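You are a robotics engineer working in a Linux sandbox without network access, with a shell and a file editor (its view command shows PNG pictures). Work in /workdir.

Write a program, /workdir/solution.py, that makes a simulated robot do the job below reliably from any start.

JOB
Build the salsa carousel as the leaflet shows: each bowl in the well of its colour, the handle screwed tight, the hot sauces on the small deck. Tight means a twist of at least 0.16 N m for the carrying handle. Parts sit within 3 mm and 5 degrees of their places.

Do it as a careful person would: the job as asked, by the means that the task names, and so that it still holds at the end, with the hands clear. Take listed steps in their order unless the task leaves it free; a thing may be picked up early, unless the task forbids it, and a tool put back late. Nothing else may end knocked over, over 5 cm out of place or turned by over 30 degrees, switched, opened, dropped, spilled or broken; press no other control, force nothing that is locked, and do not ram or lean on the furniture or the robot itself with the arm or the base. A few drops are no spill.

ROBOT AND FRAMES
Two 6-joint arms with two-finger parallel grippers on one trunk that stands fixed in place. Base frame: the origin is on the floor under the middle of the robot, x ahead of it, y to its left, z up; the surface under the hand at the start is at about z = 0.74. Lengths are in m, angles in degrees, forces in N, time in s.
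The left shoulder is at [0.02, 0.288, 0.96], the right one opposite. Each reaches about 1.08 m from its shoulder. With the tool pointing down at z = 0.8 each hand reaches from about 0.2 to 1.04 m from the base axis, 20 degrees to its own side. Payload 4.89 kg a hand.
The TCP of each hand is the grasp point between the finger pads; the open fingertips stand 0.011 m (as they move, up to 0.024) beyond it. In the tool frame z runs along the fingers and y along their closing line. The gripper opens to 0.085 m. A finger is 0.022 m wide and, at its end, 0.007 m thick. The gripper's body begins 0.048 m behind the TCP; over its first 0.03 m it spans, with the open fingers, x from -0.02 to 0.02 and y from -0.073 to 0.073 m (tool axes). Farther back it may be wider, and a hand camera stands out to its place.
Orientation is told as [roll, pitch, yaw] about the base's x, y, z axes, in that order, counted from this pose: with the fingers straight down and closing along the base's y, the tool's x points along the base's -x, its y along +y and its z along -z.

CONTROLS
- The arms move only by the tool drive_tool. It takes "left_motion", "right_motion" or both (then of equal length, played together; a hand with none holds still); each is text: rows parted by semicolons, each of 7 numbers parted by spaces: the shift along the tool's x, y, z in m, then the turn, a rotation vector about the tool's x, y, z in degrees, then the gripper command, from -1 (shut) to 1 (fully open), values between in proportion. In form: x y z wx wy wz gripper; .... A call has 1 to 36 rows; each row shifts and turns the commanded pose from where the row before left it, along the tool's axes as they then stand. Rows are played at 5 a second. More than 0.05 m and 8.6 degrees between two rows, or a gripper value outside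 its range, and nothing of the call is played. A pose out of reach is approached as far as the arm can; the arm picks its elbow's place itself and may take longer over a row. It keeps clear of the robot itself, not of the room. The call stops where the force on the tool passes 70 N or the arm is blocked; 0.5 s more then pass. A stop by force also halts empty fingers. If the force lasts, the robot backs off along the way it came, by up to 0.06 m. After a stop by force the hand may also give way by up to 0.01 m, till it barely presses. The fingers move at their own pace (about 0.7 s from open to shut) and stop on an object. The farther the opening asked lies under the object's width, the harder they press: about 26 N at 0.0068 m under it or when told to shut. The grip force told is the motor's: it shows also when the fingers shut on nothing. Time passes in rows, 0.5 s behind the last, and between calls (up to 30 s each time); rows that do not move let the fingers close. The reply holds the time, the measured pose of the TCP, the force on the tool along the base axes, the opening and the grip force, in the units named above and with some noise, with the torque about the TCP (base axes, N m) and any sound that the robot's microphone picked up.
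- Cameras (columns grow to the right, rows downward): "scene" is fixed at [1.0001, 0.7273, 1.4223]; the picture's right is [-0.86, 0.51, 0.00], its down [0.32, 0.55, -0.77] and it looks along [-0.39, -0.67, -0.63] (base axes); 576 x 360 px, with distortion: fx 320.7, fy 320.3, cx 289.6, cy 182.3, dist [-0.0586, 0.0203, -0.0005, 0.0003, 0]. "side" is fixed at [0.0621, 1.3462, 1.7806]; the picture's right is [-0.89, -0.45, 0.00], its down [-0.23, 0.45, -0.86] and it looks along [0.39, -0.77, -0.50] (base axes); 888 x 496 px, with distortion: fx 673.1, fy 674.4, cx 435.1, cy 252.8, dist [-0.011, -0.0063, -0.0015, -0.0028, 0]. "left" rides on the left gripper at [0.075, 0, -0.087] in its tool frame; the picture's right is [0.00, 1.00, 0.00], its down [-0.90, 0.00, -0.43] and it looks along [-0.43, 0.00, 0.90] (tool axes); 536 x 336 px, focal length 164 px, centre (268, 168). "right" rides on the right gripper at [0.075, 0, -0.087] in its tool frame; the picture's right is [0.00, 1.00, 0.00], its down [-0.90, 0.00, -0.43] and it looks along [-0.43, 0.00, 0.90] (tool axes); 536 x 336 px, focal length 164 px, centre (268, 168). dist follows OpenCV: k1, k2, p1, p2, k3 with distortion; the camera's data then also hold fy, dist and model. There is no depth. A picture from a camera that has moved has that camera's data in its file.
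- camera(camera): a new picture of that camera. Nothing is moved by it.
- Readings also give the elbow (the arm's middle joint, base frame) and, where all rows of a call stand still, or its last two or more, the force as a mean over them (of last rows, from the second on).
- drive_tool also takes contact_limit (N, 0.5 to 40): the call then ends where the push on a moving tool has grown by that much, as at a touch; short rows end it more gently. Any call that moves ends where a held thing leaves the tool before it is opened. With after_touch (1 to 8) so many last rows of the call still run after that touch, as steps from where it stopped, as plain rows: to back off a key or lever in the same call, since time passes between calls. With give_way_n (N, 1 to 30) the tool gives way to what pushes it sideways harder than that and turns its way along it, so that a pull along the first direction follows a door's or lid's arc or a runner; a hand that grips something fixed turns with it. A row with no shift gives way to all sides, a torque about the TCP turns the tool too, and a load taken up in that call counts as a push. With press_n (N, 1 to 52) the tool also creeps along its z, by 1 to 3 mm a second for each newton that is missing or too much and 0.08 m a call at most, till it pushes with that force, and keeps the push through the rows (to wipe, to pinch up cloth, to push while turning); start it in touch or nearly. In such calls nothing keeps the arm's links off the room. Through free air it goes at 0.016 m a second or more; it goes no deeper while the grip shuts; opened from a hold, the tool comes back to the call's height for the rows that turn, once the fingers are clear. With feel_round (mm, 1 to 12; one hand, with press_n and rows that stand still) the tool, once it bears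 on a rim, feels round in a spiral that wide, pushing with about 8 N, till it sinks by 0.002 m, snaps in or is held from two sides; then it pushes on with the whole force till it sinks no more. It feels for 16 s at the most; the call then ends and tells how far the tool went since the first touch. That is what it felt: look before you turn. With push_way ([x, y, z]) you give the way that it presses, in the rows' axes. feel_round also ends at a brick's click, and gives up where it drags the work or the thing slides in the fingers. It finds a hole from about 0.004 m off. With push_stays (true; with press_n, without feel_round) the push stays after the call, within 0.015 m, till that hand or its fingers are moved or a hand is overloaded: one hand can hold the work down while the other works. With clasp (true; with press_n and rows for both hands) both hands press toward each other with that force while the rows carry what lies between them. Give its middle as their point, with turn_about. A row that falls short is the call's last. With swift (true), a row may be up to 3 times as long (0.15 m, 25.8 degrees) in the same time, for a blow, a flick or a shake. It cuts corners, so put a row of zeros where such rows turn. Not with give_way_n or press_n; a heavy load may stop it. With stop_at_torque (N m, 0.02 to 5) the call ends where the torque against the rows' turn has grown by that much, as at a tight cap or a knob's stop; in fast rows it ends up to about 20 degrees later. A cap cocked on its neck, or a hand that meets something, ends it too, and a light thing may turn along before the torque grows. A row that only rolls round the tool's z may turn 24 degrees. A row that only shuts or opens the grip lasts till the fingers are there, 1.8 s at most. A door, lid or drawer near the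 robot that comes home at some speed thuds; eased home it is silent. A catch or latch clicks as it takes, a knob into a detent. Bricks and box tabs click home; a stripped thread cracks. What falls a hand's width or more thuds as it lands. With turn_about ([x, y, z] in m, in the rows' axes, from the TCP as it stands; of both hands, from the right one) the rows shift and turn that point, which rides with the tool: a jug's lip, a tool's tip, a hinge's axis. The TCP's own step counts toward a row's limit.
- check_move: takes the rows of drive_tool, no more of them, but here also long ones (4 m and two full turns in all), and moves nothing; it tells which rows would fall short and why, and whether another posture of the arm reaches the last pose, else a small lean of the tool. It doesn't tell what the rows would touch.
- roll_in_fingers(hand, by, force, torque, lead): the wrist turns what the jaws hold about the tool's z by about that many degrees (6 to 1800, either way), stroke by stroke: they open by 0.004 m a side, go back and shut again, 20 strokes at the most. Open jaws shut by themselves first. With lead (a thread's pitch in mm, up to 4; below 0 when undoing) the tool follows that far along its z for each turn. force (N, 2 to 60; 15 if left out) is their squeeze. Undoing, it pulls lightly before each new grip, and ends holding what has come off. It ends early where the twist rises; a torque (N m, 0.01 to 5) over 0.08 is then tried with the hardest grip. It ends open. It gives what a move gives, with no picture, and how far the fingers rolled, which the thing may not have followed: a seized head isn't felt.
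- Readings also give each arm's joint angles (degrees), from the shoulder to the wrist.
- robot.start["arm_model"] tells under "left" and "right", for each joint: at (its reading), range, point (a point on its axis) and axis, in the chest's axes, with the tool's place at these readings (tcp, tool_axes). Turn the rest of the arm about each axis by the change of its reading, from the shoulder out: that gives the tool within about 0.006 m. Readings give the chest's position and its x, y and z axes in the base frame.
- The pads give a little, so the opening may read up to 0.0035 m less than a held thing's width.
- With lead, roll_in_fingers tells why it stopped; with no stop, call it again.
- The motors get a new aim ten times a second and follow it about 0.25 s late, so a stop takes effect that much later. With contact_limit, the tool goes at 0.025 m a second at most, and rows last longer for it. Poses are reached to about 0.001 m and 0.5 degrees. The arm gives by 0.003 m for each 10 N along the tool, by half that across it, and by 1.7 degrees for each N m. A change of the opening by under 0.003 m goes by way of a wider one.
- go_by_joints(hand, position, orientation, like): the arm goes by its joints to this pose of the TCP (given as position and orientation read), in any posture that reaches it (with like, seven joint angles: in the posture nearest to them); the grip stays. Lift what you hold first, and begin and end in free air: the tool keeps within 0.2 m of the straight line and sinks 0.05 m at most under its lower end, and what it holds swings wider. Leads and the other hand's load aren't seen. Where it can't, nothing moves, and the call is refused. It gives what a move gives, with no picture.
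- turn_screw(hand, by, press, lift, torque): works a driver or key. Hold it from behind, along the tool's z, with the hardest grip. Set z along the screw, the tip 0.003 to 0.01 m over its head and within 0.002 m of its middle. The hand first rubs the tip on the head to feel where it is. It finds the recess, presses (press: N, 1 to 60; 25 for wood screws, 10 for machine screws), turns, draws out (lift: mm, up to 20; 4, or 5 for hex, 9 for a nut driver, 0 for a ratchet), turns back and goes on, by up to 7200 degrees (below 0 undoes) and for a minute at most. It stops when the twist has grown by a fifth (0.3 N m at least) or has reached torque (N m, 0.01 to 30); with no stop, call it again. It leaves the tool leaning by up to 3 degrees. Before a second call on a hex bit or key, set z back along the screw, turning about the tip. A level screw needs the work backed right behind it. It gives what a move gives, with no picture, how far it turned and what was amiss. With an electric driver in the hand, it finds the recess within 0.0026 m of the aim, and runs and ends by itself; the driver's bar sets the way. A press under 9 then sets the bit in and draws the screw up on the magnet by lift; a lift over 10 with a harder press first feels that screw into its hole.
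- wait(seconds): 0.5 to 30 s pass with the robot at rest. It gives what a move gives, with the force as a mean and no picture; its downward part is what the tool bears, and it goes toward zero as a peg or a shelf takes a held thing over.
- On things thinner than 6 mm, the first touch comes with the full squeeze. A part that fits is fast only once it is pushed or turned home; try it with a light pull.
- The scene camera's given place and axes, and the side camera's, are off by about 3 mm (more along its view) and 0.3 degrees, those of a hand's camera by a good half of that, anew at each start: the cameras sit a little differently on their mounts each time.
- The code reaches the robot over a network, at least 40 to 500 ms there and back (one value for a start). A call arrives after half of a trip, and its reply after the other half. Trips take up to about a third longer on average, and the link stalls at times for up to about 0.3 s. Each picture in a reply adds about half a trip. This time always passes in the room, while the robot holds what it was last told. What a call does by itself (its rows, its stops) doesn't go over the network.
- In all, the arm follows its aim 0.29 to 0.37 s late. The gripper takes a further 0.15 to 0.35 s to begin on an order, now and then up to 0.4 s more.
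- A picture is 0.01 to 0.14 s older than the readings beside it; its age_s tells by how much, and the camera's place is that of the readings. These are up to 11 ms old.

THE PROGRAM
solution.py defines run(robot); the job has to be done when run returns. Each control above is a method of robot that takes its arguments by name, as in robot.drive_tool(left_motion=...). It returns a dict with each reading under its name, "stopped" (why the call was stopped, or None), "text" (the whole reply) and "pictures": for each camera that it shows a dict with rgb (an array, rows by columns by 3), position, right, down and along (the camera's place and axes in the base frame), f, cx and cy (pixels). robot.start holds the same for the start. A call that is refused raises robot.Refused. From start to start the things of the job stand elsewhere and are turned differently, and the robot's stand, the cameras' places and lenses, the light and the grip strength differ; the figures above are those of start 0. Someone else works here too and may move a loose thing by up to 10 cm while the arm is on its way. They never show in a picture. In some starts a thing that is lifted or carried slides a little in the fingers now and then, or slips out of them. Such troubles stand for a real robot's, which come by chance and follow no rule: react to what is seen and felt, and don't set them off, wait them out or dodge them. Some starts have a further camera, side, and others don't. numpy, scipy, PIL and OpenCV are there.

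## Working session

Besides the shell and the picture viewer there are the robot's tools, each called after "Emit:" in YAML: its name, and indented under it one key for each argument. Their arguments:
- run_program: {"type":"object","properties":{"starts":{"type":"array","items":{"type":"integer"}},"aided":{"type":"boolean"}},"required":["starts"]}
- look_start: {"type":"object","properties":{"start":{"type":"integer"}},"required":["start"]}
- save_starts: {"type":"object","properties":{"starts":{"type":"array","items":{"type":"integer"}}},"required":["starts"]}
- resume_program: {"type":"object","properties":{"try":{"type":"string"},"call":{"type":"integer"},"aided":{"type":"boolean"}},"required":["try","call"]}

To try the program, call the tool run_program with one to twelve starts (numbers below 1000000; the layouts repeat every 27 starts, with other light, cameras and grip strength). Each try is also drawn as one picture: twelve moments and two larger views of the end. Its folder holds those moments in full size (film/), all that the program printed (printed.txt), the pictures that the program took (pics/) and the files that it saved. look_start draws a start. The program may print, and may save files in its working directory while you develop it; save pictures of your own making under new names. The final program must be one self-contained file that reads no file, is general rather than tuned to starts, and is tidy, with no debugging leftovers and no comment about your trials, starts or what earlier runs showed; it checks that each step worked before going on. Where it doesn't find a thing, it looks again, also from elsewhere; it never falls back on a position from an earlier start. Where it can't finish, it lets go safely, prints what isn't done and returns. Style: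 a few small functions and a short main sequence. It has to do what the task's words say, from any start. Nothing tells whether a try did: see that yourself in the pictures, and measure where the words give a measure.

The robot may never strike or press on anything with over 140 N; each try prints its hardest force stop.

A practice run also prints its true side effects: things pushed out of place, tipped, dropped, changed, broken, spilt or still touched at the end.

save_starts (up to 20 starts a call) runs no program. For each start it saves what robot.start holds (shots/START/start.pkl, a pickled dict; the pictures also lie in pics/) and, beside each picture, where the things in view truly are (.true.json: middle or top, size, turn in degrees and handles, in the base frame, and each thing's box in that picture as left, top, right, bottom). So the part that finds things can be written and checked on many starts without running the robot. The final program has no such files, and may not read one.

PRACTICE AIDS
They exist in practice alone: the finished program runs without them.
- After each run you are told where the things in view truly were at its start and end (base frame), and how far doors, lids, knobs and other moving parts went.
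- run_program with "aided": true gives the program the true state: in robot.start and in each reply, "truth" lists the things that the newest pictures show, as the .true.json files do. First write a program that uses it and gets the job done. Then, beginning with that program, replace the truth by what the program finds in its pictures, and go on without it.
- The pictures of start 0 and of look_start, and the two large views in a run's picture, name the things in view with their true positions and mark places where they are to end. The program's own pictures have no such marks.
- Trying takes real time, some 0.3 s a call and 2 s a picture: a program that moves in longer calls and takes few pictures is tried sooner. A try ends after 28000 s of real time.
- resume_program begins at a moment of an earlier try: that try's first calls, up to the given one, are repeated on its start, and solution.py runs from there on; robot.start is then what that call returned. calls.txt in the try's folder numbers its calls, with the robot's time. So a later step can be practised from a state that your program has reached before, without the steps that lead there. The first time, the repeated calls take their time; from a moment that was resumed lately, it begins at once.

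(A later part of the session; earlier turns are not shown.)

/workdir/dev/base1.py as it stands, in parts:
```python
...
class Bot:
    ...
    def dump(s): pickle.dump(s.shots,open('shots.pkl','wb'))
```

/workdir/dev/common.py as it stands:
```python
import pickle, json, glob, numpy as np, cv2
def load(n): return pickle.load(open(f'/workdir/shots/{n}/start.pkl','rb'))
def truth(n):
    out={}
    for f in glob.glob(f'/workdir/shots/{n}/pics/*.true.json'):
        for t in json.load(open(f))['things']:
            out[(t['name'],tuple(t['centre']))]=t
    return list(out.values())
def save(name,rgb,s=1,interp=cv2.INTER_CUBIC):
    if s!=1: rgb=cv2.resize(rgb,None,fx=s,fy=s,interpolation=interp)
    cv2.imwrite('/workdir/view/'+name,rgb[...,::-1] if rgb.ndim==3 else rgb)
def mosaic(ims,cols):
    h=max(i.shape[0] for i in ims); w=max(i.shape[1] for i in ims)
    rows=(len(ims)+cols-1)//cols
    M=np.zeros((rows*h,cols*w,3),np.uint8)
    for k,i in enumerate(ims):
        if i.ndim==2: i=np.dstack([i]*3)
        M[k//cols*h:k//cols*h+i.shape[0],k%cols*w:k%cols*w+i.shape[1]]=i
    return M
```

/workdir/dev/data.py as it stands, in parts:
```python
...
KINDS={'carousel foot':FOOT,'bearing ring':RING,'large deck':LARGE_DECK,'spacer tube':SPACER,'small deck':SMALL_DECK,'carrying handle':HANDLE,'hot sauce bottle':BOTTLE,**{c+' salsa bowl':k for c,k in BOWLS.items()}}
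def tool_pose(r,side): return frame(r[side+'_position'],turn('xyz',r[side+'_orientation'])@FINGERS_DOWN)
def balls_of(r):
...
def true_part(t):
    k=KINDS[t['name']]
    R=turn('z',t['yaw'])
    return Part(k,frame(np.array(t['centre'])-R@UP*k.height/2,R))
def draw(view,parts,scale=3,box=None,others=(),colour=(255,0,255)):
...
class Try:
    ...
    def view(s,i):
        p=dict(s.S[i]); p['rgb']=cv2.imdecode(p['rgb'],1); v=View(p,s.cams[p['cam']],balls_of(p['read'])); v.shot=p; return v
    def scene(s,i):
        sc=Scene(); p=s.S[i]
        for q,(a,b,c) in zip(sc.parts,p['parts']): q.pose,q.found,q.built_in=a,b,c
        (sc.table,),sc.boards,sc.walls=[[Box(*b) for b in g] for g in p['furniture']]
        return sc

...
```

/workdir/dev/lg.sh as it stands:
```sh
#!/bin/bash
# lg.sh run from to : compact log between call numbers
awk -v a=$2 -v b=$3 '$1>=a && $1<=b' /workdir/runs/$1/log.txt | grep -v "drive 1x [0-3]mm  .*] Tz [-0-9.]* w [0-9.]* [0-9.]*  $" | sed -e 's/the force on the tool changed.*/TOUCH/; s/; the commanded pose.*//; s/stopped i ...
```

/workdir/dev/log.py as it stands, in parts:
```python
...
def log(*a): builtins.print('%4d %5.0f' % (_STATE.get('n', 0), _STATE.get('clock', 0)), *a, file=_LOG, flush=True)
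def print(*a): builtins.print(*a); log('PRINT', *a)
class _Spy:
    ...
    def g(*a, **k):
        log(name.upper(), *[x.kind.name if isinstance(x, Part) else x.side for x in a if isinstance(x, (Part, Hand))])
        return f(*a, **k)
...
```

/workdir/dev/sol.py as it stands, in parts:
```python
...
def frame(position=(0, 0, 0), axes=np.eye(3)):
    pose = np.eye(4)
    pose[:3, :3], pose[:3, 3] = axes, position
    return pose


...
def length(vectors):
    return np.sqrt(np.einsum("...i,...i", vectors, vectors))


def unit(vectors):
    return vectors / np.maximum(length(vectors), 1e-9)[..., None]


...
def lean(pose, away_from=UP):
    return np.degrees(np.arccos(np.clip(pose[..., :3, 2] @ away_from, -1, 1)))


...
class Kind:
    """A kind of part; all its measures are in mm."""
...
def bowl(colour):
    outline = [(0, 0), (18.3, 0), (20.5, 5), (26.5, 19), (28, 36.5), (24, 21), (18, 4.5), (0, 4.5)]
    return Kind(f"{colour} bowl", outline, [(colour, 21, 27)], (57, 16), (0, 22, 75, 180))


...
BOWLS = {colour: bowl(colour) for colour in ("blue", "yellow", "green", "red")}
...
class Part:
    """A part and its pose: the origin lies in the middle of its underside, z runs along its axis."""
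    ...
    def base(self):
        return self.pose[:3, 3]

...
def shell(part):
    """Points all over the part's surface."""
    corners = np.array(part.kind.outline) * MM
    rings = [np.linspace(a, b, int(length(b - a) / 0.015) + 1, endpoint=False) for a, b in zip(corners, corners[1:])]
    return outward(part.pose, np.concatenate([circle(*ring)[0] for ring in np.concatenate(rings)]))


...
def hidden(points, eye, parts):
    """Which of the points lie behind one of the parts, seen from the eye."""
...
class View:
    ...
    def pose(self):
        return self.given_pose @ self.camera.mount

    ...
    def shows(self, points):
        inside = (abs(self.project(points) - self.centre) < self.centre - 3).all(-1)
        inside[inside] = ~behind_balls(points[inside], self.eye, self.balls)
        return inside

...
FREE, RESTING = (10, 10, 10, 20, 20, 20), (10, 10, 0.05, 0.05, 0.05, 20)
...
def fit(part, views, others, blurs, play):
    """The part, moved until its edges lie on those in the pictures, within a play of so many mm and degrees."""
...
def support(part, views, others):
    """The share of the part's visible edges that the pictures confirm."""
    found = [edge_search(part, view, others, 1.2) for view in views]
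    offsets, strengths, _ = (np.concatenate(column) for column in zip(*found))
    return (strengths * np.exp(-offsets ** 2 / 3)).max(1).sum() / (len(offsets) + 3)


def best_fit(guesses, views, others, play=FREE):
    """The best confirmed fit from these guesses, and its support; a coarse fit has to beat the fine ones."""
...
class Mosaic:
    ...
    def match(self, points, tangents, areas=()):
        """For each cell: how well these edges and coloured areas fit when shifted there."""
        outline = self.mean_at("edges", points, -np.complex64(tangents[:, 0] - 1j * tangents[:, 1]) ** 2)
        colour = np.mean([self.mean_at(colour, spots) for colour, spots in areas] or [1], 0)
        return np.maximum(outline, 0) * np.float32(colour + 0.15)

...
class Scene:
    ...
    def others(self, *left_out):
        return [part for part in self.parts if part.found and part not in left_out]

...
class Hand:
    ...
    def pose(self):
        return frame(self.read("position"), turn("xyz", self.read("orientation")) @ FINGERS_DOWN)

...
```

Emit:
run_program:
  starts: [55,57,62,67,79,66,59,56,71,60,78,64]
  aided: true

```text
start 55: the simulator could not run this start; take another

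start 57: the program ran to its end; ended at 1066 s after 597 calls; force stops 0; side effects: none; picture: runs/015_start57/film.png
truly, at the start (base frame, m): carousel foot middle [0.719, -0.032, 0.823], turned -21.0 degrees; bearing ring middle [0.876, -0.395, 0.745], turned 32.0 degrees; large deck middle [0.68, 0.239, 0.768], turned -1.0 degrees; spacer tube middle [0.505, -0.267, 0.775], turned -97.0 degrees; small deck middle [0.717, -0.248, 0.767], turned -90.0 degrees; red salsa bowl middle [0.533, 0.024, 0.758], turned 19.0 degrees; green salsa bowl middle [0.646, -0.41, 0.768], turned 177.0 degrees; yellow salsa bowl middle [0.549, -0.158, 0.765], turned 77.0 degrees; blue salsa bowl middle [0.475, -0.428, 0.768], turned 23.0 degrees; hot sauce bottle middle [0.523, 0.365, 0.798], turned 150.0 degrees; hot sauce bottle middle [0.583, -0.064, 0.788], turned 5.0 degrees; hot sauce bottle middle [0.466, -0.089, 0.788], turned 32.0 degrees; carrying handle middle [0.632, -0.524, 0.754], turned 0.0 degrees; deck board middle [0.663, 0.24, 0.745], turned -90.0 degrees; bowl board middle [0.638, -0.319, 0.75], turned -90.0 degrees
truly, at the end (base frame, m): carousel foot middle [0.716, -0.031, 0.823], turned -20.0 degrees; bearing ring middle [0.716, -0.032, 0.769], turned 48.0 degrees; large deck middle [0.716, -0.032, 0.792], turned -44.0 degrees; spacer tube middle [0.716, -0.031, 0.835], turned 179.0 degrees; small deck middle [0.716, -0.031, 0.877], turned -38.0 degrees; red salsa bowl middle [0.638, -0.032, 0.8], turned 36.0 degrees; green salsa bowl middle [0.718, -0.108, 0.8], turned 177.0 degrees; yellow salsa bowl middle [0.793, -0.031, 0.8], turned 16.0 degrees; blue salsa bowl middle [0.714, 0.047, 0.8], turned -35.0 degrees; hot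 sauce bottle middle [0.523, 0.365, 0.798], turned 150.0 degrees; hot sauce bottle middle [0.583, -0.064, 0.788], turned 5.0 degrees; hot sauce bottle middle [0.466, -0.089, 0.788], turned 32.0 degrees; carrying handle middle [0.632, -0.524, 0.754], turned 0.0 degrees; bowl board middle [0.638, -0.319, 0.75], turned -90.0 degrees
Trying again: the bearing ring or a thing near it isn't where it was.
Trying again: no way was found to take the carrying handle to its place.
Trying again: no way was found to take the carrying handle to its place.
Trying again: no way was found to take the carrying handle to its place.
Trying again: no way was found to take the carrying handle to its place.
Trying again: no way was found to take the carrying handle to its place.
Trying again: no way was found to take the carrying handle to its place.
Trying again: no way was found to take the carrying handle to its place.
Trying again: no way was found to take the carrying handle to its place.
Trying again: no way was found to take the carrying handle to its place.
Trying again: no way was found to take the carrying handle to its place.
Trying again: no way was found to take the carrying handle to its place.
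Trying again: no way was found to take the carrying handle to its place.
Stopped, as all tries with the carrying handle have failed. Not done: the handle screwed tight; the hot sauce in the first well; the hot sauce in the second well; the hot sauce in the third well; a last look; the blue bowl in the blue well; the yellow bowl in the yellow well; the green bowl in the green well; the red bowl in the red well.
END calls 597 pics 99 real 2474 cpu 160

start 62: the simulator could not run this start; take another

start 67: the program ran to its end; ended at 1553 s after 724 calls; force stops 0; side effects: none; picture: runs/015_start67/film.png
truly, at the start (base frame, m): carousel foot middle [0.848, 0.0, 0.823], turned -90.0 degrees; bearing ring middle [1.051, -0.402, 0.745], turned -83.0 degrees; large deck middle [0.886, 0.351, 0.768], turned 170.0 degrees; spacer tube middle [0.793, -0.466, 0.765], turned -12.0 degrees; small deck middle [0.889, -0.176, 0.767], turned 159.0 degrees; red salsa bowl middle [0.67, -0.406, 0.768], turned 102.0 degrees; green salsa bowl middle [0.864, -0.497, 0.758], turned -130.0 degrees; yellow salsa bowl middle [0.647, -0.139, 0.765], turned 108.0 degrees; blue salsa bowl middle [0.696, -0.502, 0.758], turned 47.0 degrees; hot sauce bottle middle [0.739, 0.11, 0.788], turned 89.0 degrees; hot sauce bottle middle [0.805, 0.143, 0.788], turned -117.0 degrees; hot sauce bottle middle [0.665, 0.399, 0.798], turned 100.0 degrees; carrying handle middle [0.761, -0.345, 0.798], turned 104.0 degrees
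truly, at the end (base frame, m): carousel foot middle [0.797, -0.032, 0.823], turned -92.0 degrees; bearing ring middle [0.797, -0.032, 0.769], turned -83.0 degrees; large deck middle [0.797, -0.032, 0.792], turned 165.0 degrees; spacer tube middle [0.797, -0.032, 0.835], turned 15.0 degrees; small deck middle [0.797, -0.032, 0.877], turned 165.0 degrees; red salsa bowl middle [0.865, 0.007, 0.8], turned 117.0 degrees; green salsa bowl middle [0.759, 0.036, 0.8], turned -101.0 degrees; yellow salsa bowl middle [0.73, -0.071, 0.8], turned 102.0 degrees; blue salsa bowl middle [0.836, -0.1, 0.8], turned -178.0 degrees; hot sauce bottle middle [0.757, -0.043, 0.913], turned 149.0 degrees; hot sauce bottle middle [0.828, -0.063, 0.913], turned -28.0 degrees; hot sauce bottle middle [0.809, 0.009, 0.913], turned 130.0 degrees; carrying handle middle [0.797, -0.032, 0.944], turned 123.0 degrees
The carousel is built.
END calls 724 pics 155 real 3172 cpu 135

start 79: the program ran to its end; ended at 1194 s after 641 calls; force stops 0; side effects: none; picture: runs/015_start79/film.png
truly, at the start (base frame, m): carousel foot middle [0.794, -0.014, 0.823], turned -93.0 degrees; bearing ring middle [0.86, -0.445, 0.755], turned 79.0 degrees; large deck middle [0.88, 0.386, 0.768], turned 151.0 degrees; spacer tube middle [0.654, -0.11, 0.765], turned 12.0 degrees; small deck middle [0.908, -0.208, 0.767], turned 77.0 degrees; red salsa bowl middle [0.827, -0.372, 0.768], turned -88.0 degrees; green salsa bowl middle [0.775, -0.179, 0.768], turned -114.0 degrees; yellow salsa bowl middle [0.641, -0.27, 0.768], turned 50.0 degrees; blue salsa bowl middle [0.724, -0.392, 0.768], turned -151.0 degrees; hot sauce bottle middle [0.667, 0.301, 0.798], turned -49.0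 degrees; hot sauce bottle middle [0.642, 0.021, 0.788], turned -65.0 degrees; hot sauce bottle middle [0.66, -0.039, 0.788], turned -174.0 degrees; carrying handle middle [0.924, -0.332, 0.798], turned 48.0 degrees; bowl board middle [0.806, -0.298, 0.75], turned -91.0 degrees; deck board middle [0.803, 0.296, 0.745], turned -87.0 degrees
truly, at the end (base frame, m): carousel foot middle [0.794, -0.014, 0.823], turned -93.0 degrees; bearing ring middle [0.794, -0.014, 0.769], turned 109.0 degrees; large deck middle [0.795, -0.014, 0.792], turned 118.0 degrees; spacer tube middle [0.795, -0.014, 0.835], turned 8.0 degrees; small deck middle [0.794, -0.014, 0.877], turned 118.0 degrees; red salsa bowl middle [0.869, -0.036, 0.8], turned -29.0 degrees; green salsa bowl middle [0.816, 0.061, 0.8], turned -130.0 degrees; yellow salsa bowl middle [0.721, 0.009, 0.8], turned 108.0 degrees; blue salsa bowl middle [0.773, -0.088, 0.8], turned -109.0 degrees; hot sauce bottle middle [0.833, 0.006, 0.913], turned -22.0 degrees; hot sauce bottle middle [0.758, 0.009, 0.913], turned -52.0 degrees; hot sauce bottle middle [0.792, -0.056, 0.913], turned -102.0 degrees; carrying handle middle [0.794, -0.014, 0.943], turned 61.0 degrees
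The carousel is built.
END calls 641 pics 138 real 2748 cpu 167

start 66: the simulator could not run this start; take another

start 59: the simulator could not run this start; take another

start 56: the simulator could not run this start; take another

start 71: the program ran to its end; ended at 1717 s after 906 calls; force stops 0; side effects: none; picture: runs/015_start71/film.png
truly, at the start (base frame, m): carousel foot middle [0.765, -0.087, 0.823], turned -105.0 degrees; bearing ring middle [0.653, -0.628, 0.745], turned -88.0 degrees; large deck middle [0.783, 0.295, 0.768], turned -89.0 degrees; spacer tube middle [0.912, -0.354, 0.751], turned 79.0 degrees; small deck middle [0.781, -0.333, 0.767], turned -91.0 degrees; red salsa bowl middle [0.516, -0.343, 0.764], turned 48.0 degrees; green salsa bowl middle [0.567, -0.53, 0.768], turned -55.0 degrees; yellow salsa bowl middle [0.65, -0.287, 0.768], turned 74.0 degrees; blue salsa bowl middle [0.798, -0.537, 0.768], turned 175.0 degrees; hot sauce bottle middle [0.552, -0.042, 0.788], turned -97.0 degrees; hot sauce bottle middle [0.829, 0.094, 0.798], turned -163.0 degrees; hot sauce bottle middle [0.573, 0.303, 0.798], turned 52.0 degrees; carrying handle middle [0.654, -0.469, 0.798], turned 138.0 degrees; bowl board middle [0.7, -0.401, 0.75], turned -91.0 degrees; deck board middle [0.705, 0.198, 0.745], turned -86.0 degrees
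truly, at the end (base frame, m): carousel foot middle [0.765, -0.087, 0.823], turned -105.0 degrees; bearing ring middle [0.765, -0.087, 0.769], turned -2.0 degrees; large deck middle [0.765, -0.087, 0.792], turned -95.0 degrees; spacer tube middle [0.765, -0.086, 0.835], turned -48.0 degrees; small deck middle [0.765, -0.086, 0.877], turned -95.0 degrees; red salsa bowl middle [0.717, -0.027, 0.8], turned 176.0 degrees; green salsa bowl middle [0.705, -0.136, 0.8], turned -68.0 degrees; yellow salsa bowl middle [0.815, -0.146, 0.8], turned 141.0 degrees; blue salsa bowl middle [0.825, -0.037, 0.8], turned -61.0 degrees; hot sauce bottle middle [0.723, -0.083, 0.913], turned -74.0 degrees; hot sauce bottle middle [0.79, -0.051, 0.913], turned 117.0 degrees; hot sauce bottle middle [0.784, -0.125, 0.913], turned 91.0 degrees; carrying handle middle [0.765, -0.087, 0.944], turned -179.0 degrees
The carousel is built.
END calls 906 pics 189 real 3401 cpu 152

start 60: the program ran to its end; ended at 1454 s after 747 calls; force stops 0; side effects: none; picture: runs/015_start60/film.png
truly, at the start (base frame, m): carousel foot middle [0.72, -0.031, 0.823], turned 161.0 degrees; bearing ring middle [0.751, -0.237, 0.755], turned -178.0 degrees; large deck middle [0.849, 0.406, 0.768], turned -37.0 degrees; spacer tube middle [0.895, -0.125, 0.765], turned -119.0 degrees; small deck middle [0.88, -0.26, 0.767], turned -118.0 degrees; red salsa bowl middle [0.927, -0.032, 0.758], turned 25.0 degrees; green salsa bowl middle [0.881, -0.478, 0.758], turned 171.0 degrees; yellow salsa bowl middle [0.768, -0.507, 0.758], turned 122.0 degrees; blue salsa bowl middle [0.625, -0.391, 0.763], turned 75.0 degrees; hot sauce bottle middle [0.703, 0.115, 0.788], turned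 -28.0 degrees; hot sauce bottle middle [0.813, 0.149, 0.788], turned 136.0 degrees; hot sauce bottle middle [0.652, 0.178, 0.798], turned -73.0 degrees; carrying handle middle [0.751, -0.171, 0.798], turned -179.0 degrees; bowl board middle [0.813, -0.3, 0.75], turned -90.0 degrees; deck board middle [0.808, 0.299, 0.745], turned -90.0 degrees
truly, at the end (base frame, m): carousel foot middle [0.72, -0.031, 0.823], turned 161.0 degrees; bearing ring middle [0.72, -0.031, 0.769], turned -179.0 degrees; large deck middle [0.72, -0.031, 0.792], turned -61.0 degrees; spacer tube middle [0.72, -0.03, 0.835], turned -119.0 degrees; small deck middle [0.721, -0.031, 0.877], turned -61.0 degrees; red salsa bowl middle [0.645, -0.01, 0.8], turned 24.0 degrees; green salsa bowl middle [0.699, -0.106, 0.8], turned -71.0 degrees; yellow salsa bowl middle [0.795, -0.052, 0.8], turned -59.0 degrees; blue salsa bowl middle [0.742, 0.044, 0.8], turned -13.0 degrees; hot sauce bottle middle [0.683, -0.051, 0.913], turned 90.0 degrees; hot sauce bottle middle [0.721, 0.013, 0.913], turned 60.0 degrees; hot sauce bottle middle [0.758, -0.054, 0.913], turned 60.0 degrees; carrying handle middle [0.72, -0.031, 0.944], turned -176.0 degrees
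Trying again: no way was found to take the yellow bowl to its place.
Trying again: no way was found to take the yellow bowl to its place.
Trying again: no way was found to take the yellow bowl to its place.
Trying again: no way was found to take the yellow bowl to its place.
Trying again: no way was found to take the yellow bowl to its place.
Trying again: no way was found to take the yellow bowl to its place.
Trying again: no way was found to take the yellow bowl to its place.
Trying again: no way was found to take the yellow bowl to its place.
Trying again: no way was found to take the yellow bowl to its place.
Trying again: no way was found to take the yellow bowl to its place.
Trying again: no way was found to take the yellow bowl to its place.
Trying again: no way was found to take the yellow bowl to its place.
Stopped, as all tries with the yellow bowl have failed. Not done: the yellow bowl in the yellow well; the green bowl in the green well; the red bowl in the red well; the hot sauce in the first well; the hot sauce in the second well; the hot sauce in the third well.
END calls 747 pics 131 real 3121 cpu 184

start 78: the program ran to its end; ended at 1259 s after 570 calls; force stops 0; side effects: none; picture: runs/015_start78/film.png
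truly, at the start (base frame, m): carousel foot middle [0.732, 0.021, 0.823], turned 16.0 degrees; bearing ring middle [0.641, -0.421, 0.75], turned 128.0 degrees; large deck middle [0.729, 0.367, 0.768], turned 94.0 degrees; spacer tube middle [0.664, -0.271, 0.775], turned 54.0 degrees; small deck middle [0.852, -0.284, 0.767], turned 95.0 degrees; red salsa bowl middle [0.536, -0.045, 0.758], turned -90.0 degrees; green salsa bowl middle [0.575, -0.242, 0.768], turned 79.0 degrees; yellow salsa bowl middle [0.735, -0.297, 0.768], turned -172.0 degrees; blue salsa bowl middle [0.761, -0.439, 0.758], turned -65.0 degrees; hot sauce bottle middle [0.577, 0.538, 0.754], turned 2.0 degrees; hot sauce bottle middle [0.509, 0.463, 0.788], turned 17.0 degrees; hot sauce bottle middle [0.584, 0.037, 0.788], turned 128.0 degrees; carrying handle middle [0.569, -0.416, 0.788], turned 105.0 degrees; bowl board middle [0.713, -0.25, 0.75], turned -90.0 degrees; deck board middle [0.706, 0.343, 0.745], turned -87.0 degrees
truly, at the end (base frame, m): carousel foot middle [0.732, 0.021, 0.823], turned 16.0 degrees; bearing ring middle [0.731, 0.02, 0.769], turned -144.0 degrees; large deck middle [0.732, 0.021, 0.792], turned 74.0 degrees; spacer tube middle [0.731, 0.021, 0.835], turned 84.0 degrees; small deck middle [0.731, 0.021, 0.877], turned 75.0 degrees; red salsa bowl middle [0.77, -0.048, 0.8], turned -91.0 degrees; green salsa bowl middle [0.8, 0.059, 0.8], turned 135.0 degrees; yellow salsa bowl middle [0.693, 0.088, 0.8], turned -173.0 degrees; blue salsa bowl middle [0.664, -0.017, 0.8], turned -2.0 degrees; hot sauce bottle middle [0.72, 0.062, 0.913], turned 180.0 degrees; hot sauce bottle middle [0.772, 0.009, 0.913], turned -13.0 degrees; hot sauce bottle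 middle [0.7, -0.009, 0.913], turned 173.0 degrees; carrying handle middle [0.732, 0.021, 0.944], turned -179.0 degrees
The carousel is built.
END calls 570 pics 124 real 2884 cpu 132

start 64: the simulator could not run this start; take another
```

```bash
cd /workdir; ls -d runs/015*; ls runs/015_start55 2>/dev/null; du -sh runs/015_start71/* ; df -h . | tail -1; cat > dev/sum.sh <<'E'
#!/bin/bash
for d in /workdir/runs/$1*; do [ -f $d/log.txt ] || continue; echo -n "$(basename $d): "; grep "PICK_UP\|SET_ASIDE\|PRINT Try\|feel_round\|SWEEP\|roll_" $d/log.txt | awk '{k=$3; if($0~/feel_round/)printf "~"; else if($0~/roll_/) printf "@"; else if(k=="PRINT")printf " !%s",$1; else if(k=="SET_ASIDE") printf " aside"; else if(k=="SWEEP") printf " SW"; else printf " %s:%s",$1,substr($4,1,3)}'; echo; done
E
chmod +x dev/sum.sh; dev/sum.sh 015
```

```text
runs/015_start55
runs/015_start56
runs/015_start57
runs/015_start59
runs/015_start60
runs/015_start62
runs/015_start64
runs/015_start66
runs/015_start67
runs/015_start71
runs/015_start78
runs/015_start79
log.txt
pics
printed.txt
solution.py
20K	runs/015_start71/calls.txt
2.8M	runs/015_start71/film
1.5M	runs/015_start71/film.png
112K	runs/015_start71/log.txt
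45M	runs/015_start71/pics
4.0K	runs/015_start71/printed.txt
45M	runs/015_start71/shots.pkl
76K	runs/015_start71/solution.py
/dev/vda        252G  3.0G   79G   4% /
015_start55:  SW
015_start56:  SW 84:bea
015_start57:  SW 84:bea !91 107:bea 145:lar~ 190:blu 226:yel 261:gre 297:red 335:spa~ 371:spa 407:sma 445:car aside 453:car 453:car 453:car 453:car 453:car 453:car 453:car 453:car 453:car 453:car 453:car 453:car 453:car 453:car 453:car 453:car !457 461:car aside 465:car 465:car 465:car 465:car 465:car 465:car 465:car 465:car 465:car 465:car 465:car 465:car 465:car 465:car 465:car 465:car !469 473:car aside 477:car 477:car 477:car 477:car 477:car 477:car 477:car 477:car 477:car 477:car 477:car 477:car 477:car 477:car 477:car 477:car !481 485:car aside 489:car 489:car 489:car 489:car 489:car 489:car 489:car 489:car 489:car 489:car 489:car 489:car 489:car 489:car 489:car 489:car !493 497:car aside 501:car 501:car 501:car 501:car 501:car 501:car 501:car 501:car 501:car 501:car 501:car 501:car 501:car 501:car 501:car 501:car !505 509:car aside 513:car 513:car 513:car 513:car 513:car 513:car 513:car 513:car 513:car 513:car 513:car 513:car 513:car 513:car 513:car 513:car !517 521:car aside 525:car 525:car 525:car 525:car 525:car 525:car 525:car 525:car 525:car 525:car 525:car 525:car 525:car 525:car 525:car 525:car !529 533:car aside 537:car 537:car 537:car 537:car 537:car 537:car 537:car 537:car 537:car 537:car 537:car 537:car 537:car 537:car 537:car 537:car !541 545:car aside 549:car 549:car 549:car 549:car 549:car 549:car 549:car 549:car 549:car 549:car 549:car 549:car 549:car 549:car 549:car 549:car !553 557:car aside 561:car 561:car 561:car 561:car 561:car 561:car 561:car 561:car 561:car 561:car 561:car 561:car 561:car 561:car 561:car 561:car !565 569:car aside 573:car 573:car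 573:car 573:car 573:car 573:car 573:car 573:car 573:car 573:car 573:car 573:car 573:car 573:car 573:car 573:car !577 581:car aside 585:car 585:car 585:car 585:car 585:car 585:car 585:car 585:car 585:car 585:car 585:car 585:car 585:car 585:car 585:car 585:car !589
015_start59:  SW
015_start60:  SW 84:bea 120:lar 158:blu 192:yel 227:gre 262:gre 301:red 335:spa 374:sma 409:car~@@@ 475:hot 507:hot 542:hot 597:yel aside 603:yel 603:yel 603:yel 603:yel 603:yel 603:yel 603:yel 603:yel 603:yel 603:yel 603:yel 603:yel 603:yel 603:yel 603:yel 603:yel !607 611:yel aside 615:yel 615:yel 615:yel 615:yel 615:yel 615:yel 615:yel 615:yel 615:yel 615:yel 615:yel 615:yel 615:yel 615:yel 615:yel 615:yel !619 623:yel aside 627:yel 627:yel 627:yel 627:yel 627:yel 627:yel 627:yel 627:yel 627:yel 627:yel 627:yel 627:yel 627:yel 627:yel 627:yel 627:yel !631 635:yel aside 639:yel 639:yel 639:yel 639:yel 639:yel 639:yel 639:yel 639:yel 639:yel 639:yel 639:yel 639:yel 639:yel 639:yel 639:yel 639:yel !643 647:yel aside 651:yel 651:yel 651:yel 651:yel 651:yel 651:yel 651:yel 651:yel 651:yel 651:yel 651:yel 651:yel 651:yel 651:yel 651:yel 651:yel !655 659:yel aside 663:yel 663:yel 663:yel 663:yel 663:yel 663:yel 663:yel 663:yel 663:yel 663:yel 663:yel 663:yel 663:yel 663:yel 663:yel 663:yel !667 671:yel aside 675:yel 675:yel 675:yel 675:yel 675:yel 675:yel 675:yel 675:yel 675:yel 675:yel 675:yel 675:yel 675:yel 675:yel 675:yel 675:yel !679 683:yel aside 687:yel 687:yel 687:yel 687:yel 687:yel 687:yel 687:yel 687:yel 687:yel 687:yel 687:yel 687:yel 687:yel 687:yel 687:yel 687:yel !691 695:yel aside 699:yel 699:yel 699:yel 699:yel 699:yel 699:yel 699:yel 699:yel 699:yel 699:yel 699:yel 699:yel 699:yel 699:yel 699:yel 699:yel !703 707:yel aside 711:yel 711:yel 711:yel 711:yel 711:yel 711:yel 711:yel 711:yel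 711:yel 711:yel 711:yel 711:yel 711:yel 711:yel 711:yel 711:yel !715 719:yel aside 723:yel 723:yel 723:yel 723:yel 723:yel 723:yel 723:yel 723:yel 723:yel 723:yel 723:yel 723:yel 723:yel 723:yel 723:yel 723:yel !727 731:yel aside 735:yel 735:yel 735:yel 735:yel 735:yel 735:yel 735:yel 735:yel 735:yel 735:yel 735:yel 735:yel 735:yel 735:yel 735:yel 735:yel !739
015_start62:  SW
015_start64:  SW
015_start66:  SW
015_start67:  SW 84:foo~~~ 141:bea aside 180:sma 215:lar 257:blu 294:yel 328:yel 362:gre 397:red 434:red 469:spa 507:sma 542:car@@@ 599:hot 630:hot 666:hot
015_start71:  SW 81:bea 120:lar~ 163:blu 201:blu 235:blu 270:blu 306:yel 345:yel 380:gre 415:gre 449:gre 496:gre 533:gre 568:gre 603:red 642:spa~ 685:sma 726:car@@@ 783:hot 816:hot 849:hot
015_start78:  SW 84:bea~ 121:lar~ 165:blu 198:yel 232:gre 267:red 301:spa 338:sma 379:car~@@@ 438:hot 475:hot 512:hot
015_start79:  SW 84:bea 120:lar 159:blu 193:yel 228:gre 262:red 297:red 336:red 373:spa 415:sma 449:car@@@ 510:hot 542:hot 578:hot
```

```bash
cd /workdir && sed -i 's/| awk/| uniq | head -40 | awk/' dev/sum.sh; for r in 55 56 59 62 64 66; do tail -1 runs/015_start$r/log.txt | cut -c1-100; tail -3 runs/015_start$r/printed.txt; done; free -m; dev/lg.sh 015_start71 163 603 "picture\|drive\|LOCATE\|INSPECT\|APPROACH\|1 views\|new place\|SET_DOWN" | grep -B2 PICK_UP | head -48;  dev/lg.sh 015_start60 590 597 "picture\|drive\|LOCATE"
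```

```text
  84   114   picture 29 right
  84   123 PICK_UP bearing ring
  81   119   picture 28 right
  81   108   picture 28 right
  81   118   picture 28 right
  84    97   picture 29 right
               total        used        free      shared  buff/cache   available
Mem:            3984         348        3593          13         266        3635
Swap:              0           0           0
 163 247 fit large deck [764. -86.8 774. ] lean 0.0 TRUE err [ 0. 0.2 -0. ] tilt 0 moved [-1.6 -0.8 -0. ] sup 0.71 2 views
 163 247 PICK_UP blue bowl
--
 201 315 fit blue bowl [820.2 -33.9 782. ] lean 0.0 TRUE err [ 0.2 -0.9 0.2] tilt 0 moved [ 0.7 -1.6 -0. ] sup 0.51 2 views
 201 315 fit blue bowl [819.9 -30.2 781. ] lean 6.2 TRUE err [ 0.2 0.8 -0.8] tilt 0 moved [ 0.4 2.1 -0.9] sup 0.62 2 views
 201 315 PICK_UP blue bowl
--
 235 376 fit blue bowl [819.7 -33. 781.9] lean 0.0 TRUE err [-0.3 -1. 0.2] tilt 0 moved [ 0.1 -0.5 0. ] sup 0.54 2 views
 235 376 fit blue bowl [817. -32. 782.5] lean 5.2 TRUE err [-1.5 -0.6 0.7] tilt 0 moved [-2.5 0.6 0.6] sup 0.63 2 views
 235 376 PICK_UP blue bowl
--
 270 439 fit blue bowl [821. -33.8 781.9] lean 0.1 TRUE err [1. 0.1 0.2] tilt 0 moved [ 1.1 -1.2 0. ] sup 0.56 2 views
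 270 439 fit blue bowl [818.7 -31.7 781.5] lean 5.5 TRUE err [-0.6 0.7 -0.3] tilt 0 moved [-1.2 1. -0.4] sup 0.66 2 views
 270 439 PICK_UP blue bowl
--
 306 506 fit blue bowl [823.3 -34.1 781.9] lean 0.1 TRUE err [ 2.3 -1.1 0.1] tilt 0 moved [ 2.3 -0.7 -0. ] sup 0.57 2 views
 306 506 fit blue bowl [821.6 -32.3 781.2] lean 3.9 TRUE err [ 1.3 -0.3 -0.6] tilt 0 moved [ 0.6 1.1 -0.7] sup 0.68 2 views
 306 506 PICK_UP yellow bowl
--
 345 572 fit yellow bowl [ 818.5 -143.9 781.7] lean 0.1 TRUE err [-0.5 -0.9 -0. ] tilt 0 moved [ 0.1 -1.3 0. ] sup 0.53 2 views
 345 572 fit yellow bowl [ 820.1 -138.9 779.8] lean 8.4 TRUE err [ 0.7 1.5 -2.2] tilt 0 moved [ 1.7 3.6 -2. ] sup 0.67 2 views
 345 572 PICK_UP yellow bowl
--
 380 636 fit yellow bowl [ 817.8 -143.1 781.7] lean 0.1 TRUE err [-0.2 -1.1 -0. ] tilt 0 moved [-0.7 -0.9 -0. ] sup 0.59 2 views
 380 636 fit yellow bowl [ 819.1 -139.8 777.2] lean 2.1 TRUE err [ 1. 1.5 -4.6] tilt 0 moved [ 0.6 2.3 -4.6] sup 0.65 2 views
 380 636 PICK_UP green bowl
--
 415 699 fit green bowl [ 707.9 -141.4 781.8] lean 0.1 TRUE err [-0.1 -1.4 0. ] tilt 0 moved [-0.8 -0.7 -0. ] sup 0.52 2 views
 415 699 fit green bowl [ 707.8 -137.8 780.5] lean 6.2 TRUE err [-0.3 0.2 -1.3] tilt 0 moved [-0.9 3. -1.2] sup 0.64 2 views
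 415 699 PICK_UP green bowl
--
 449 758 fit green bowl [ 708.5 -139.6 781.7] lean 0.1 TRUE err [ 1.5 0.3 -0. ] tilt 0 moved [ 2.3 -1. 0. ] sup 0.49 2 views
 449 758 fit green bowl [ 704. -144. 779.5] lean 10.9 TRUE err [-0.8 -1.3 -2.6] tilt 0 moved [-2.2 -5.3 -2.2] sup 0.60 2 views
 449 758 PICK_UP green bowl
--
 496 838 fit green bowl [ 706.4 -139.5 781.7] lean 0.1 TRUE err [-1.6 -0.5 -0. ] tilt 0 moved [-0.2 -1. -0. ] sup 0.49 2 views
 496 838 fit green bowl [ 707.8 -135.2 780.1] lean 7.2 TRUE err [-0.8 1.6 -1.8] tilt 0 moved [ 1.2 3.3 -1.7] sup 0.60 2 views
 496 838 PICK_UP green bowl
--
 533 900 fit green bowl [ 708.3 -137.4 781.7] lean 0.1 TRUE err [ 1.3 0.6 -0. ] tilt 0 moved [ 2.6 0.3 -0. ] sup 0.50 2 views
 533 900 fit green bowl [ 703.9 -140.5 779.6] lean 8.6 TRUE err [-1. -0.7 -2.4] tilt 0 moved [-1.8 -2.8 -2.1] sup 0.62 2 views
 533 900 PICK_UP green bowl
--
 568 959 fit green bowl [ 704.1 -137.4 781.7] lean 0.1 TRUE err [-1.9 -0.5 -0. ] tilt 0 moved [-2.3 0. -0. ] sup 0.51 2 views
 568 959 fit green bowl [ 703.5 -136.2 779.7] lean 6.7 TRUE err [-0.3 0.5 -2.2] tilt 0 moved [-2.9 1.2 -2. ] sup 0.66 2 views
 568 959 PICK_UP green bowl
--
 603 1018 fit green bowl [ 706.7 -137.8 781.7] lean 0.1 TRUE err [ 0.7 -0.8 -0. ] tilt 0 moved [ 0.5 -0.7 -0. ] sup 0.54 2 views
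 597 1232 fit small deck [720.5 -30.4 860. ] lean 0.0 TRUE err [-0.5 0.6 -0. ] tilt 0 moved [-0.2 0.1 0. ] sup 0.64 6 views
 597 1232 fit blue bowl [740.9 45. 782. ] lean 3.5 TRUE err [-1.2 -0.1 0.2] tilt 0 moved [-1.1 0.6 -0. ] sup 0.63 4 views
 597 1232 fit blue bowl [741.4 44.8 781.6] lean 3.1 TRUE err [-1. -0.1 -0.2] tilt 0 moved [-0.7 0.3 -0.4] sup 0.64 4 views
 597 1232 fit yellow bowl [791.7 -51.8 781.8] lean 2.8 TRUE err [-2.5 -0.2 0. ] tilt 0 moved [-4.1 -0. 0. ] sup 0.63 3 views
 597 1232 fit yellow bowl [794.5 -52.3 782.7] lean 3.2 TRUE err [-1.5 -0.1 1. ] tilt 0 moved [-1.4 -0.5 0.9] sup 0.62 3 views
 597 1232 fit green bowl [ 696.9 -104.4 781.9] lean 4.0 TRUE err [-1.1 0.8 0.1] tilt 0 moved [-2.8 1.3 -0. ] sup 0.58 3 views
 597 1232 fit green bowl [ 698.4 -105.7 781.8] lean 2.8 TRUE err [-1.1 1. -0. ] tilt 0 moved [-1.2 -0.1 -0.2] sup 0.67 3 views
 597 1232 fit red bowl [644.4 -10.5 782.1] lean 0.1 TRUE err [-0.6 -0.5 0.3] tilt 0 moved [-1.4 -1.1 -0. ] sup 0.54 6 views
 597 1232 fit red bowl [644.2 -8.9 781. ] lean 3.3 TRUE err [-0.8 0.1 -0.8] tilt 0 moved [-1.6 0.5 -1.1] sup 0.57 6 views
 597 1232 fit hot sauce [682.3 -50.5 864. ] lean 0.0 TRUE err [-0.7 0.5 -1. ] tilt 0 moved [-0.7 0.7 0. ] sup 0.63 6 views
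 597 1232 fit hot sauce [682. -50.4 864.6] lean 0.2 TRUE err [-0.8 0.5 -0.4] tilt 0 moved [-1. 0.7 0.7] sup 0.64 6 views
 597 1232 fit hot sauce [757.5 -53.6 863.9] lean 0.0 TRUE err [-0.5 0.4 -1.1] tilt 0 moved [ 0. -0.7 0. ] sup 0.62 6 views
 597 1232 fit hot sauce [757.8 -53.9 864.3] lean 0.4 TRUE err [-0.5 0.3 -0.7] tilt 0 moved [ 0.3 -0.9 0.4] sup 0.63 6 views
 597 1232 fit hot sauce [720.5 12.6 864. ] lean 0.0 TRUE err [-0.5 -0.4 -1. ] tilt 0 moved [-1.3 0.2 0. ] sup 0.66 5 views
 597 1232 fit hot sauce [720.5 13. 864.6] lean 0.2 TRUE err [-0.5 -0.2 -0.4] tilt 0 moved [-1.3 0.6 0.6] sup 0.67 5 views
 597 1232 PICK_UP yellow bowl
```

```bash
cd /workdir/dev && export OMP_NUM_THREADS=1 OPENBLAS_NUM_THREADS=1 && (dmesg 2>/dev/null | grep -i "killed process" | tail -3 | cut -c1-170); cat > t11.py <<'E'
from data import *
D=[]
for r in('015_start71','015_start60','015_start79','015_start78','015_start67','014_start11'):
    T=Try(r)
    for i in range(30,len(T.S)):
        s=T.S[i]; v=None
        for t in s['truth']:
            if 'salsa' in t['name'] and t['tilt']==0 and length(np.subtract(t['centre'],s['position']))<.3:
                v=v or T.view(i); sc=T.scene(i); p=true_part(t); p.pose[2,3]=t['centre'][2]-.0182
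                for z in(.74,.75,.782):
                    if abs(p.base[2]-z)<.001: p.pose[2,3]=z
                oth=[q for q in sc.others() if q.kind is not p.kind]
                pts=shell(p)
                if (v.shows(pts)&~hidden(pts,v.eye,oth)).mean()>.6: D.append((r,i,t['name'],p.pose,length(v.eye-p.middle),lean(frame(),unit(v.eye-p.middle))))
pickle.dump(D,open('/tmp/bowls.pkl','wb')); print(len(D))
ims=[]; TT={}
sel=sorted([d for d in D if d[0] in('015_start71','014_start11','015_start78')],key=lambda d:d[4])
sel=sel[:4]+[d for d in sel if d[5]>50][:4]
for r,i,n,P,d,a in sel:
    if r not in TT: TT[r]=Try(r)
    p=Part(KINDS[n],P); v=TT[r].view(i); print(r,i,n,round(d,3),round(a))
    ims.append(cv2.resize(draw(v,[],4,box=(p.middle,.045)),(400,400)))
save('a.png',mosaic(ims,4))
E
python3 t11.py
```

```text
461
014_start11 61 yellow salsa bowl 0.126 37
015_start71 47 blue salsa bowl 0.127 48
014_start11 75 green salsa bowl 0.127 60
014_start11 82 red salsa bowl 0.128 38
014_start11 75 green salsa bowl 0.127 60
015_start71 30 green salsa bowl 0.156 66
015_start78 31 blue salsa bowl 0.16 51
015_start71 163 red salsa bowl 0.203 58
```

View /workdir/view/a.png

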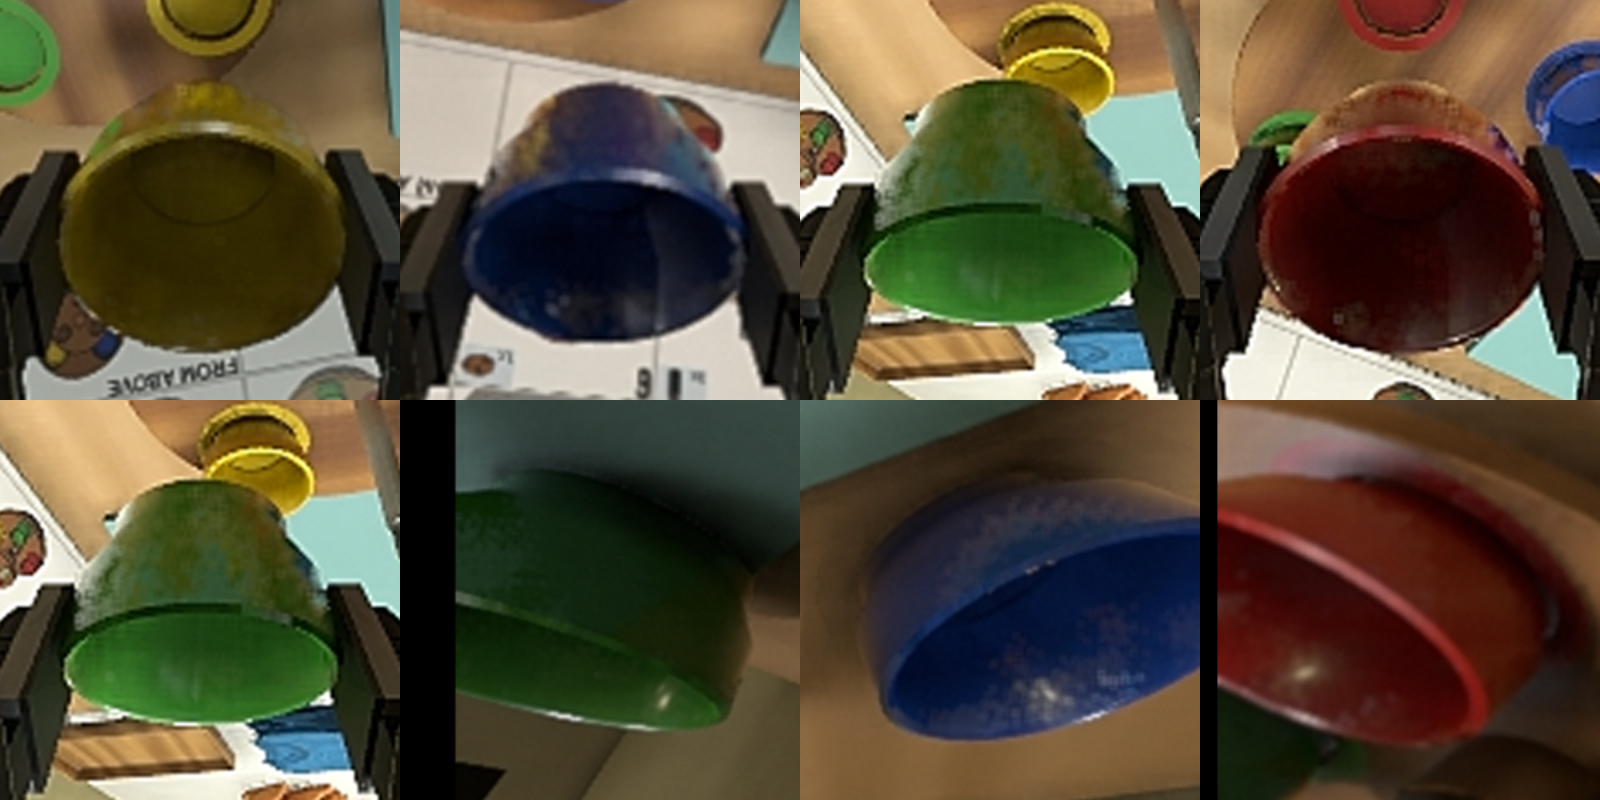

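```bash
cd /workdir/dev && export OMP_NUM_THREADS=1 OPENBLAS_NUM_THREADS=1 && cat > t12.py <<'E'
from data import *
import re,sys
# groups of views of one bowl with truth: after set-down (2 views) and in the hand (3 views)
G=[]
for r in('015_start71','015_start60','015_start79','015_start78','015_start67','015_start57','014_start11','014_start30'):
    T=Try(r); last=None
    for l in open(f'/workdir/runs/{r}/log.txt'):
        m=re.match(r' *(\d+) +\d+ +fit (\w+) bowl.* ([23]) views',l)
        if not m or last==m.groups()[:2]: continue
        last=m.groups()[:2]; n=int(m[1]); I=[i for i,s in enumerate(T.S) if n-4<=s['n']<=n]
        if len(I)<2: continue
        t=[t for i in I for t in T.S[i]['truth'] if t['name']==m[2]+' salsa bowl']
        if not t or t[-1]['tilt']>1: continue
        t=t[-1]; p=true_part(t); p.pose[2,3]=.782 if t['centre'][2]==.8 else t['centre'][2]-.0182
        V=[T.view(i) for i in I]
        for v in V: del v.shot
        G.append((p.pose,V,[q for q in T.scene(I[-1]).others() if q.kind is not p.kind and length(q.middle-p.middle)<.15],t['centre'][2]==.8))
print(len(G),sum(g[3] for g in G))
def kind(x):
    return Kind('b',[(0,0),(x[0],0),(x[1],5),(x[2],x[3]),(x[4],x[5]),(x[6],x[5]),(x[6]-2,20),(x[7],x[8]),(0,x[8])],[],(57,16),())
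def ev(K,tag):
    o=[]
    for P,V,oth,well in G:
        p=Part(K,P); a,sa=best_fit([p],V,oth,RESTING); b,sb=best_fit([p],V,oth)
        o.append((well,sa,sb-sa,length(a.base-p.base)*1000,length(b.base-p.base)*1000,lean(b.pose)))
    o=np.array(o)
    for w in(1,0): print(tag,w,'mean',o[o[:,0]==w,1:].mean(0),'max',o[o[:,0]==w,2:].max(0),flush=True)
def score(x):
    K=kind(x); return np.mean([support(fit(Part(K,P),V,oth,(1,),RESTING),V,oth) for P,V,oth,w in G[::2]])
if __name__=='__main__':
    ev(BOWLS['red'],'old'); x=np.array([18.3,20.5,26.5,19,28.8,36,26.2,17.5,4.5]); ev(kind(x),'new'); best=score(x)
    for st in(1,.5):
        for k in(4,6,5,7,8,0,1,2,3):
            for sg in(1,-1):
                moved=False
                while True:
                    y=x.copy(); y[k]+=sg*st*(.6 if k in(4,5,6) else 1); s=score(y)
                    if s<=best+.0005: break
                    x,best,moved=y,s,True
                if moved: break
        print(x,best,flush=True)
    ev(kind(x),'tuned')
E
time python3 t12.py
```

```text
83 58
old 1 mean [0.59 0.09 1.28 2.49 4.17] max [0.17 2.67 6.73 8.5 ]
old 0 mean [0.6  0.03 1.04 1.1  1.81] max [0.08 1.77 2.42 4.09]
new 1 mean [0.62 0.02 0.69 1.82 1.93] max [ 0.07  1.66 10.61 10.52]
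new 0 mean [0.63 0.01 0.8  1.14 0.64] max [0.05 2.   2.5  1.44]
[19.3 20.5 26.5 19.  28.8 36.6 26.2 17.5  5.5] 0.6286563708974897
[19.3 21.  27.  19.  28.5 36.3 26.2 17.5  6. ] 0.6337584921321469
tuned 1 mean [0.62 0.01 0.74 1.68 2.11] max [0.07 1.59 4.87 6.12]
tuned 0 mean [0.65 0.02 0.82 1.23 0.99] max [0.07 1.89 2.69 2.23]
real	0m41.810s
user	0m40.790s
sys	0m0.563s
```

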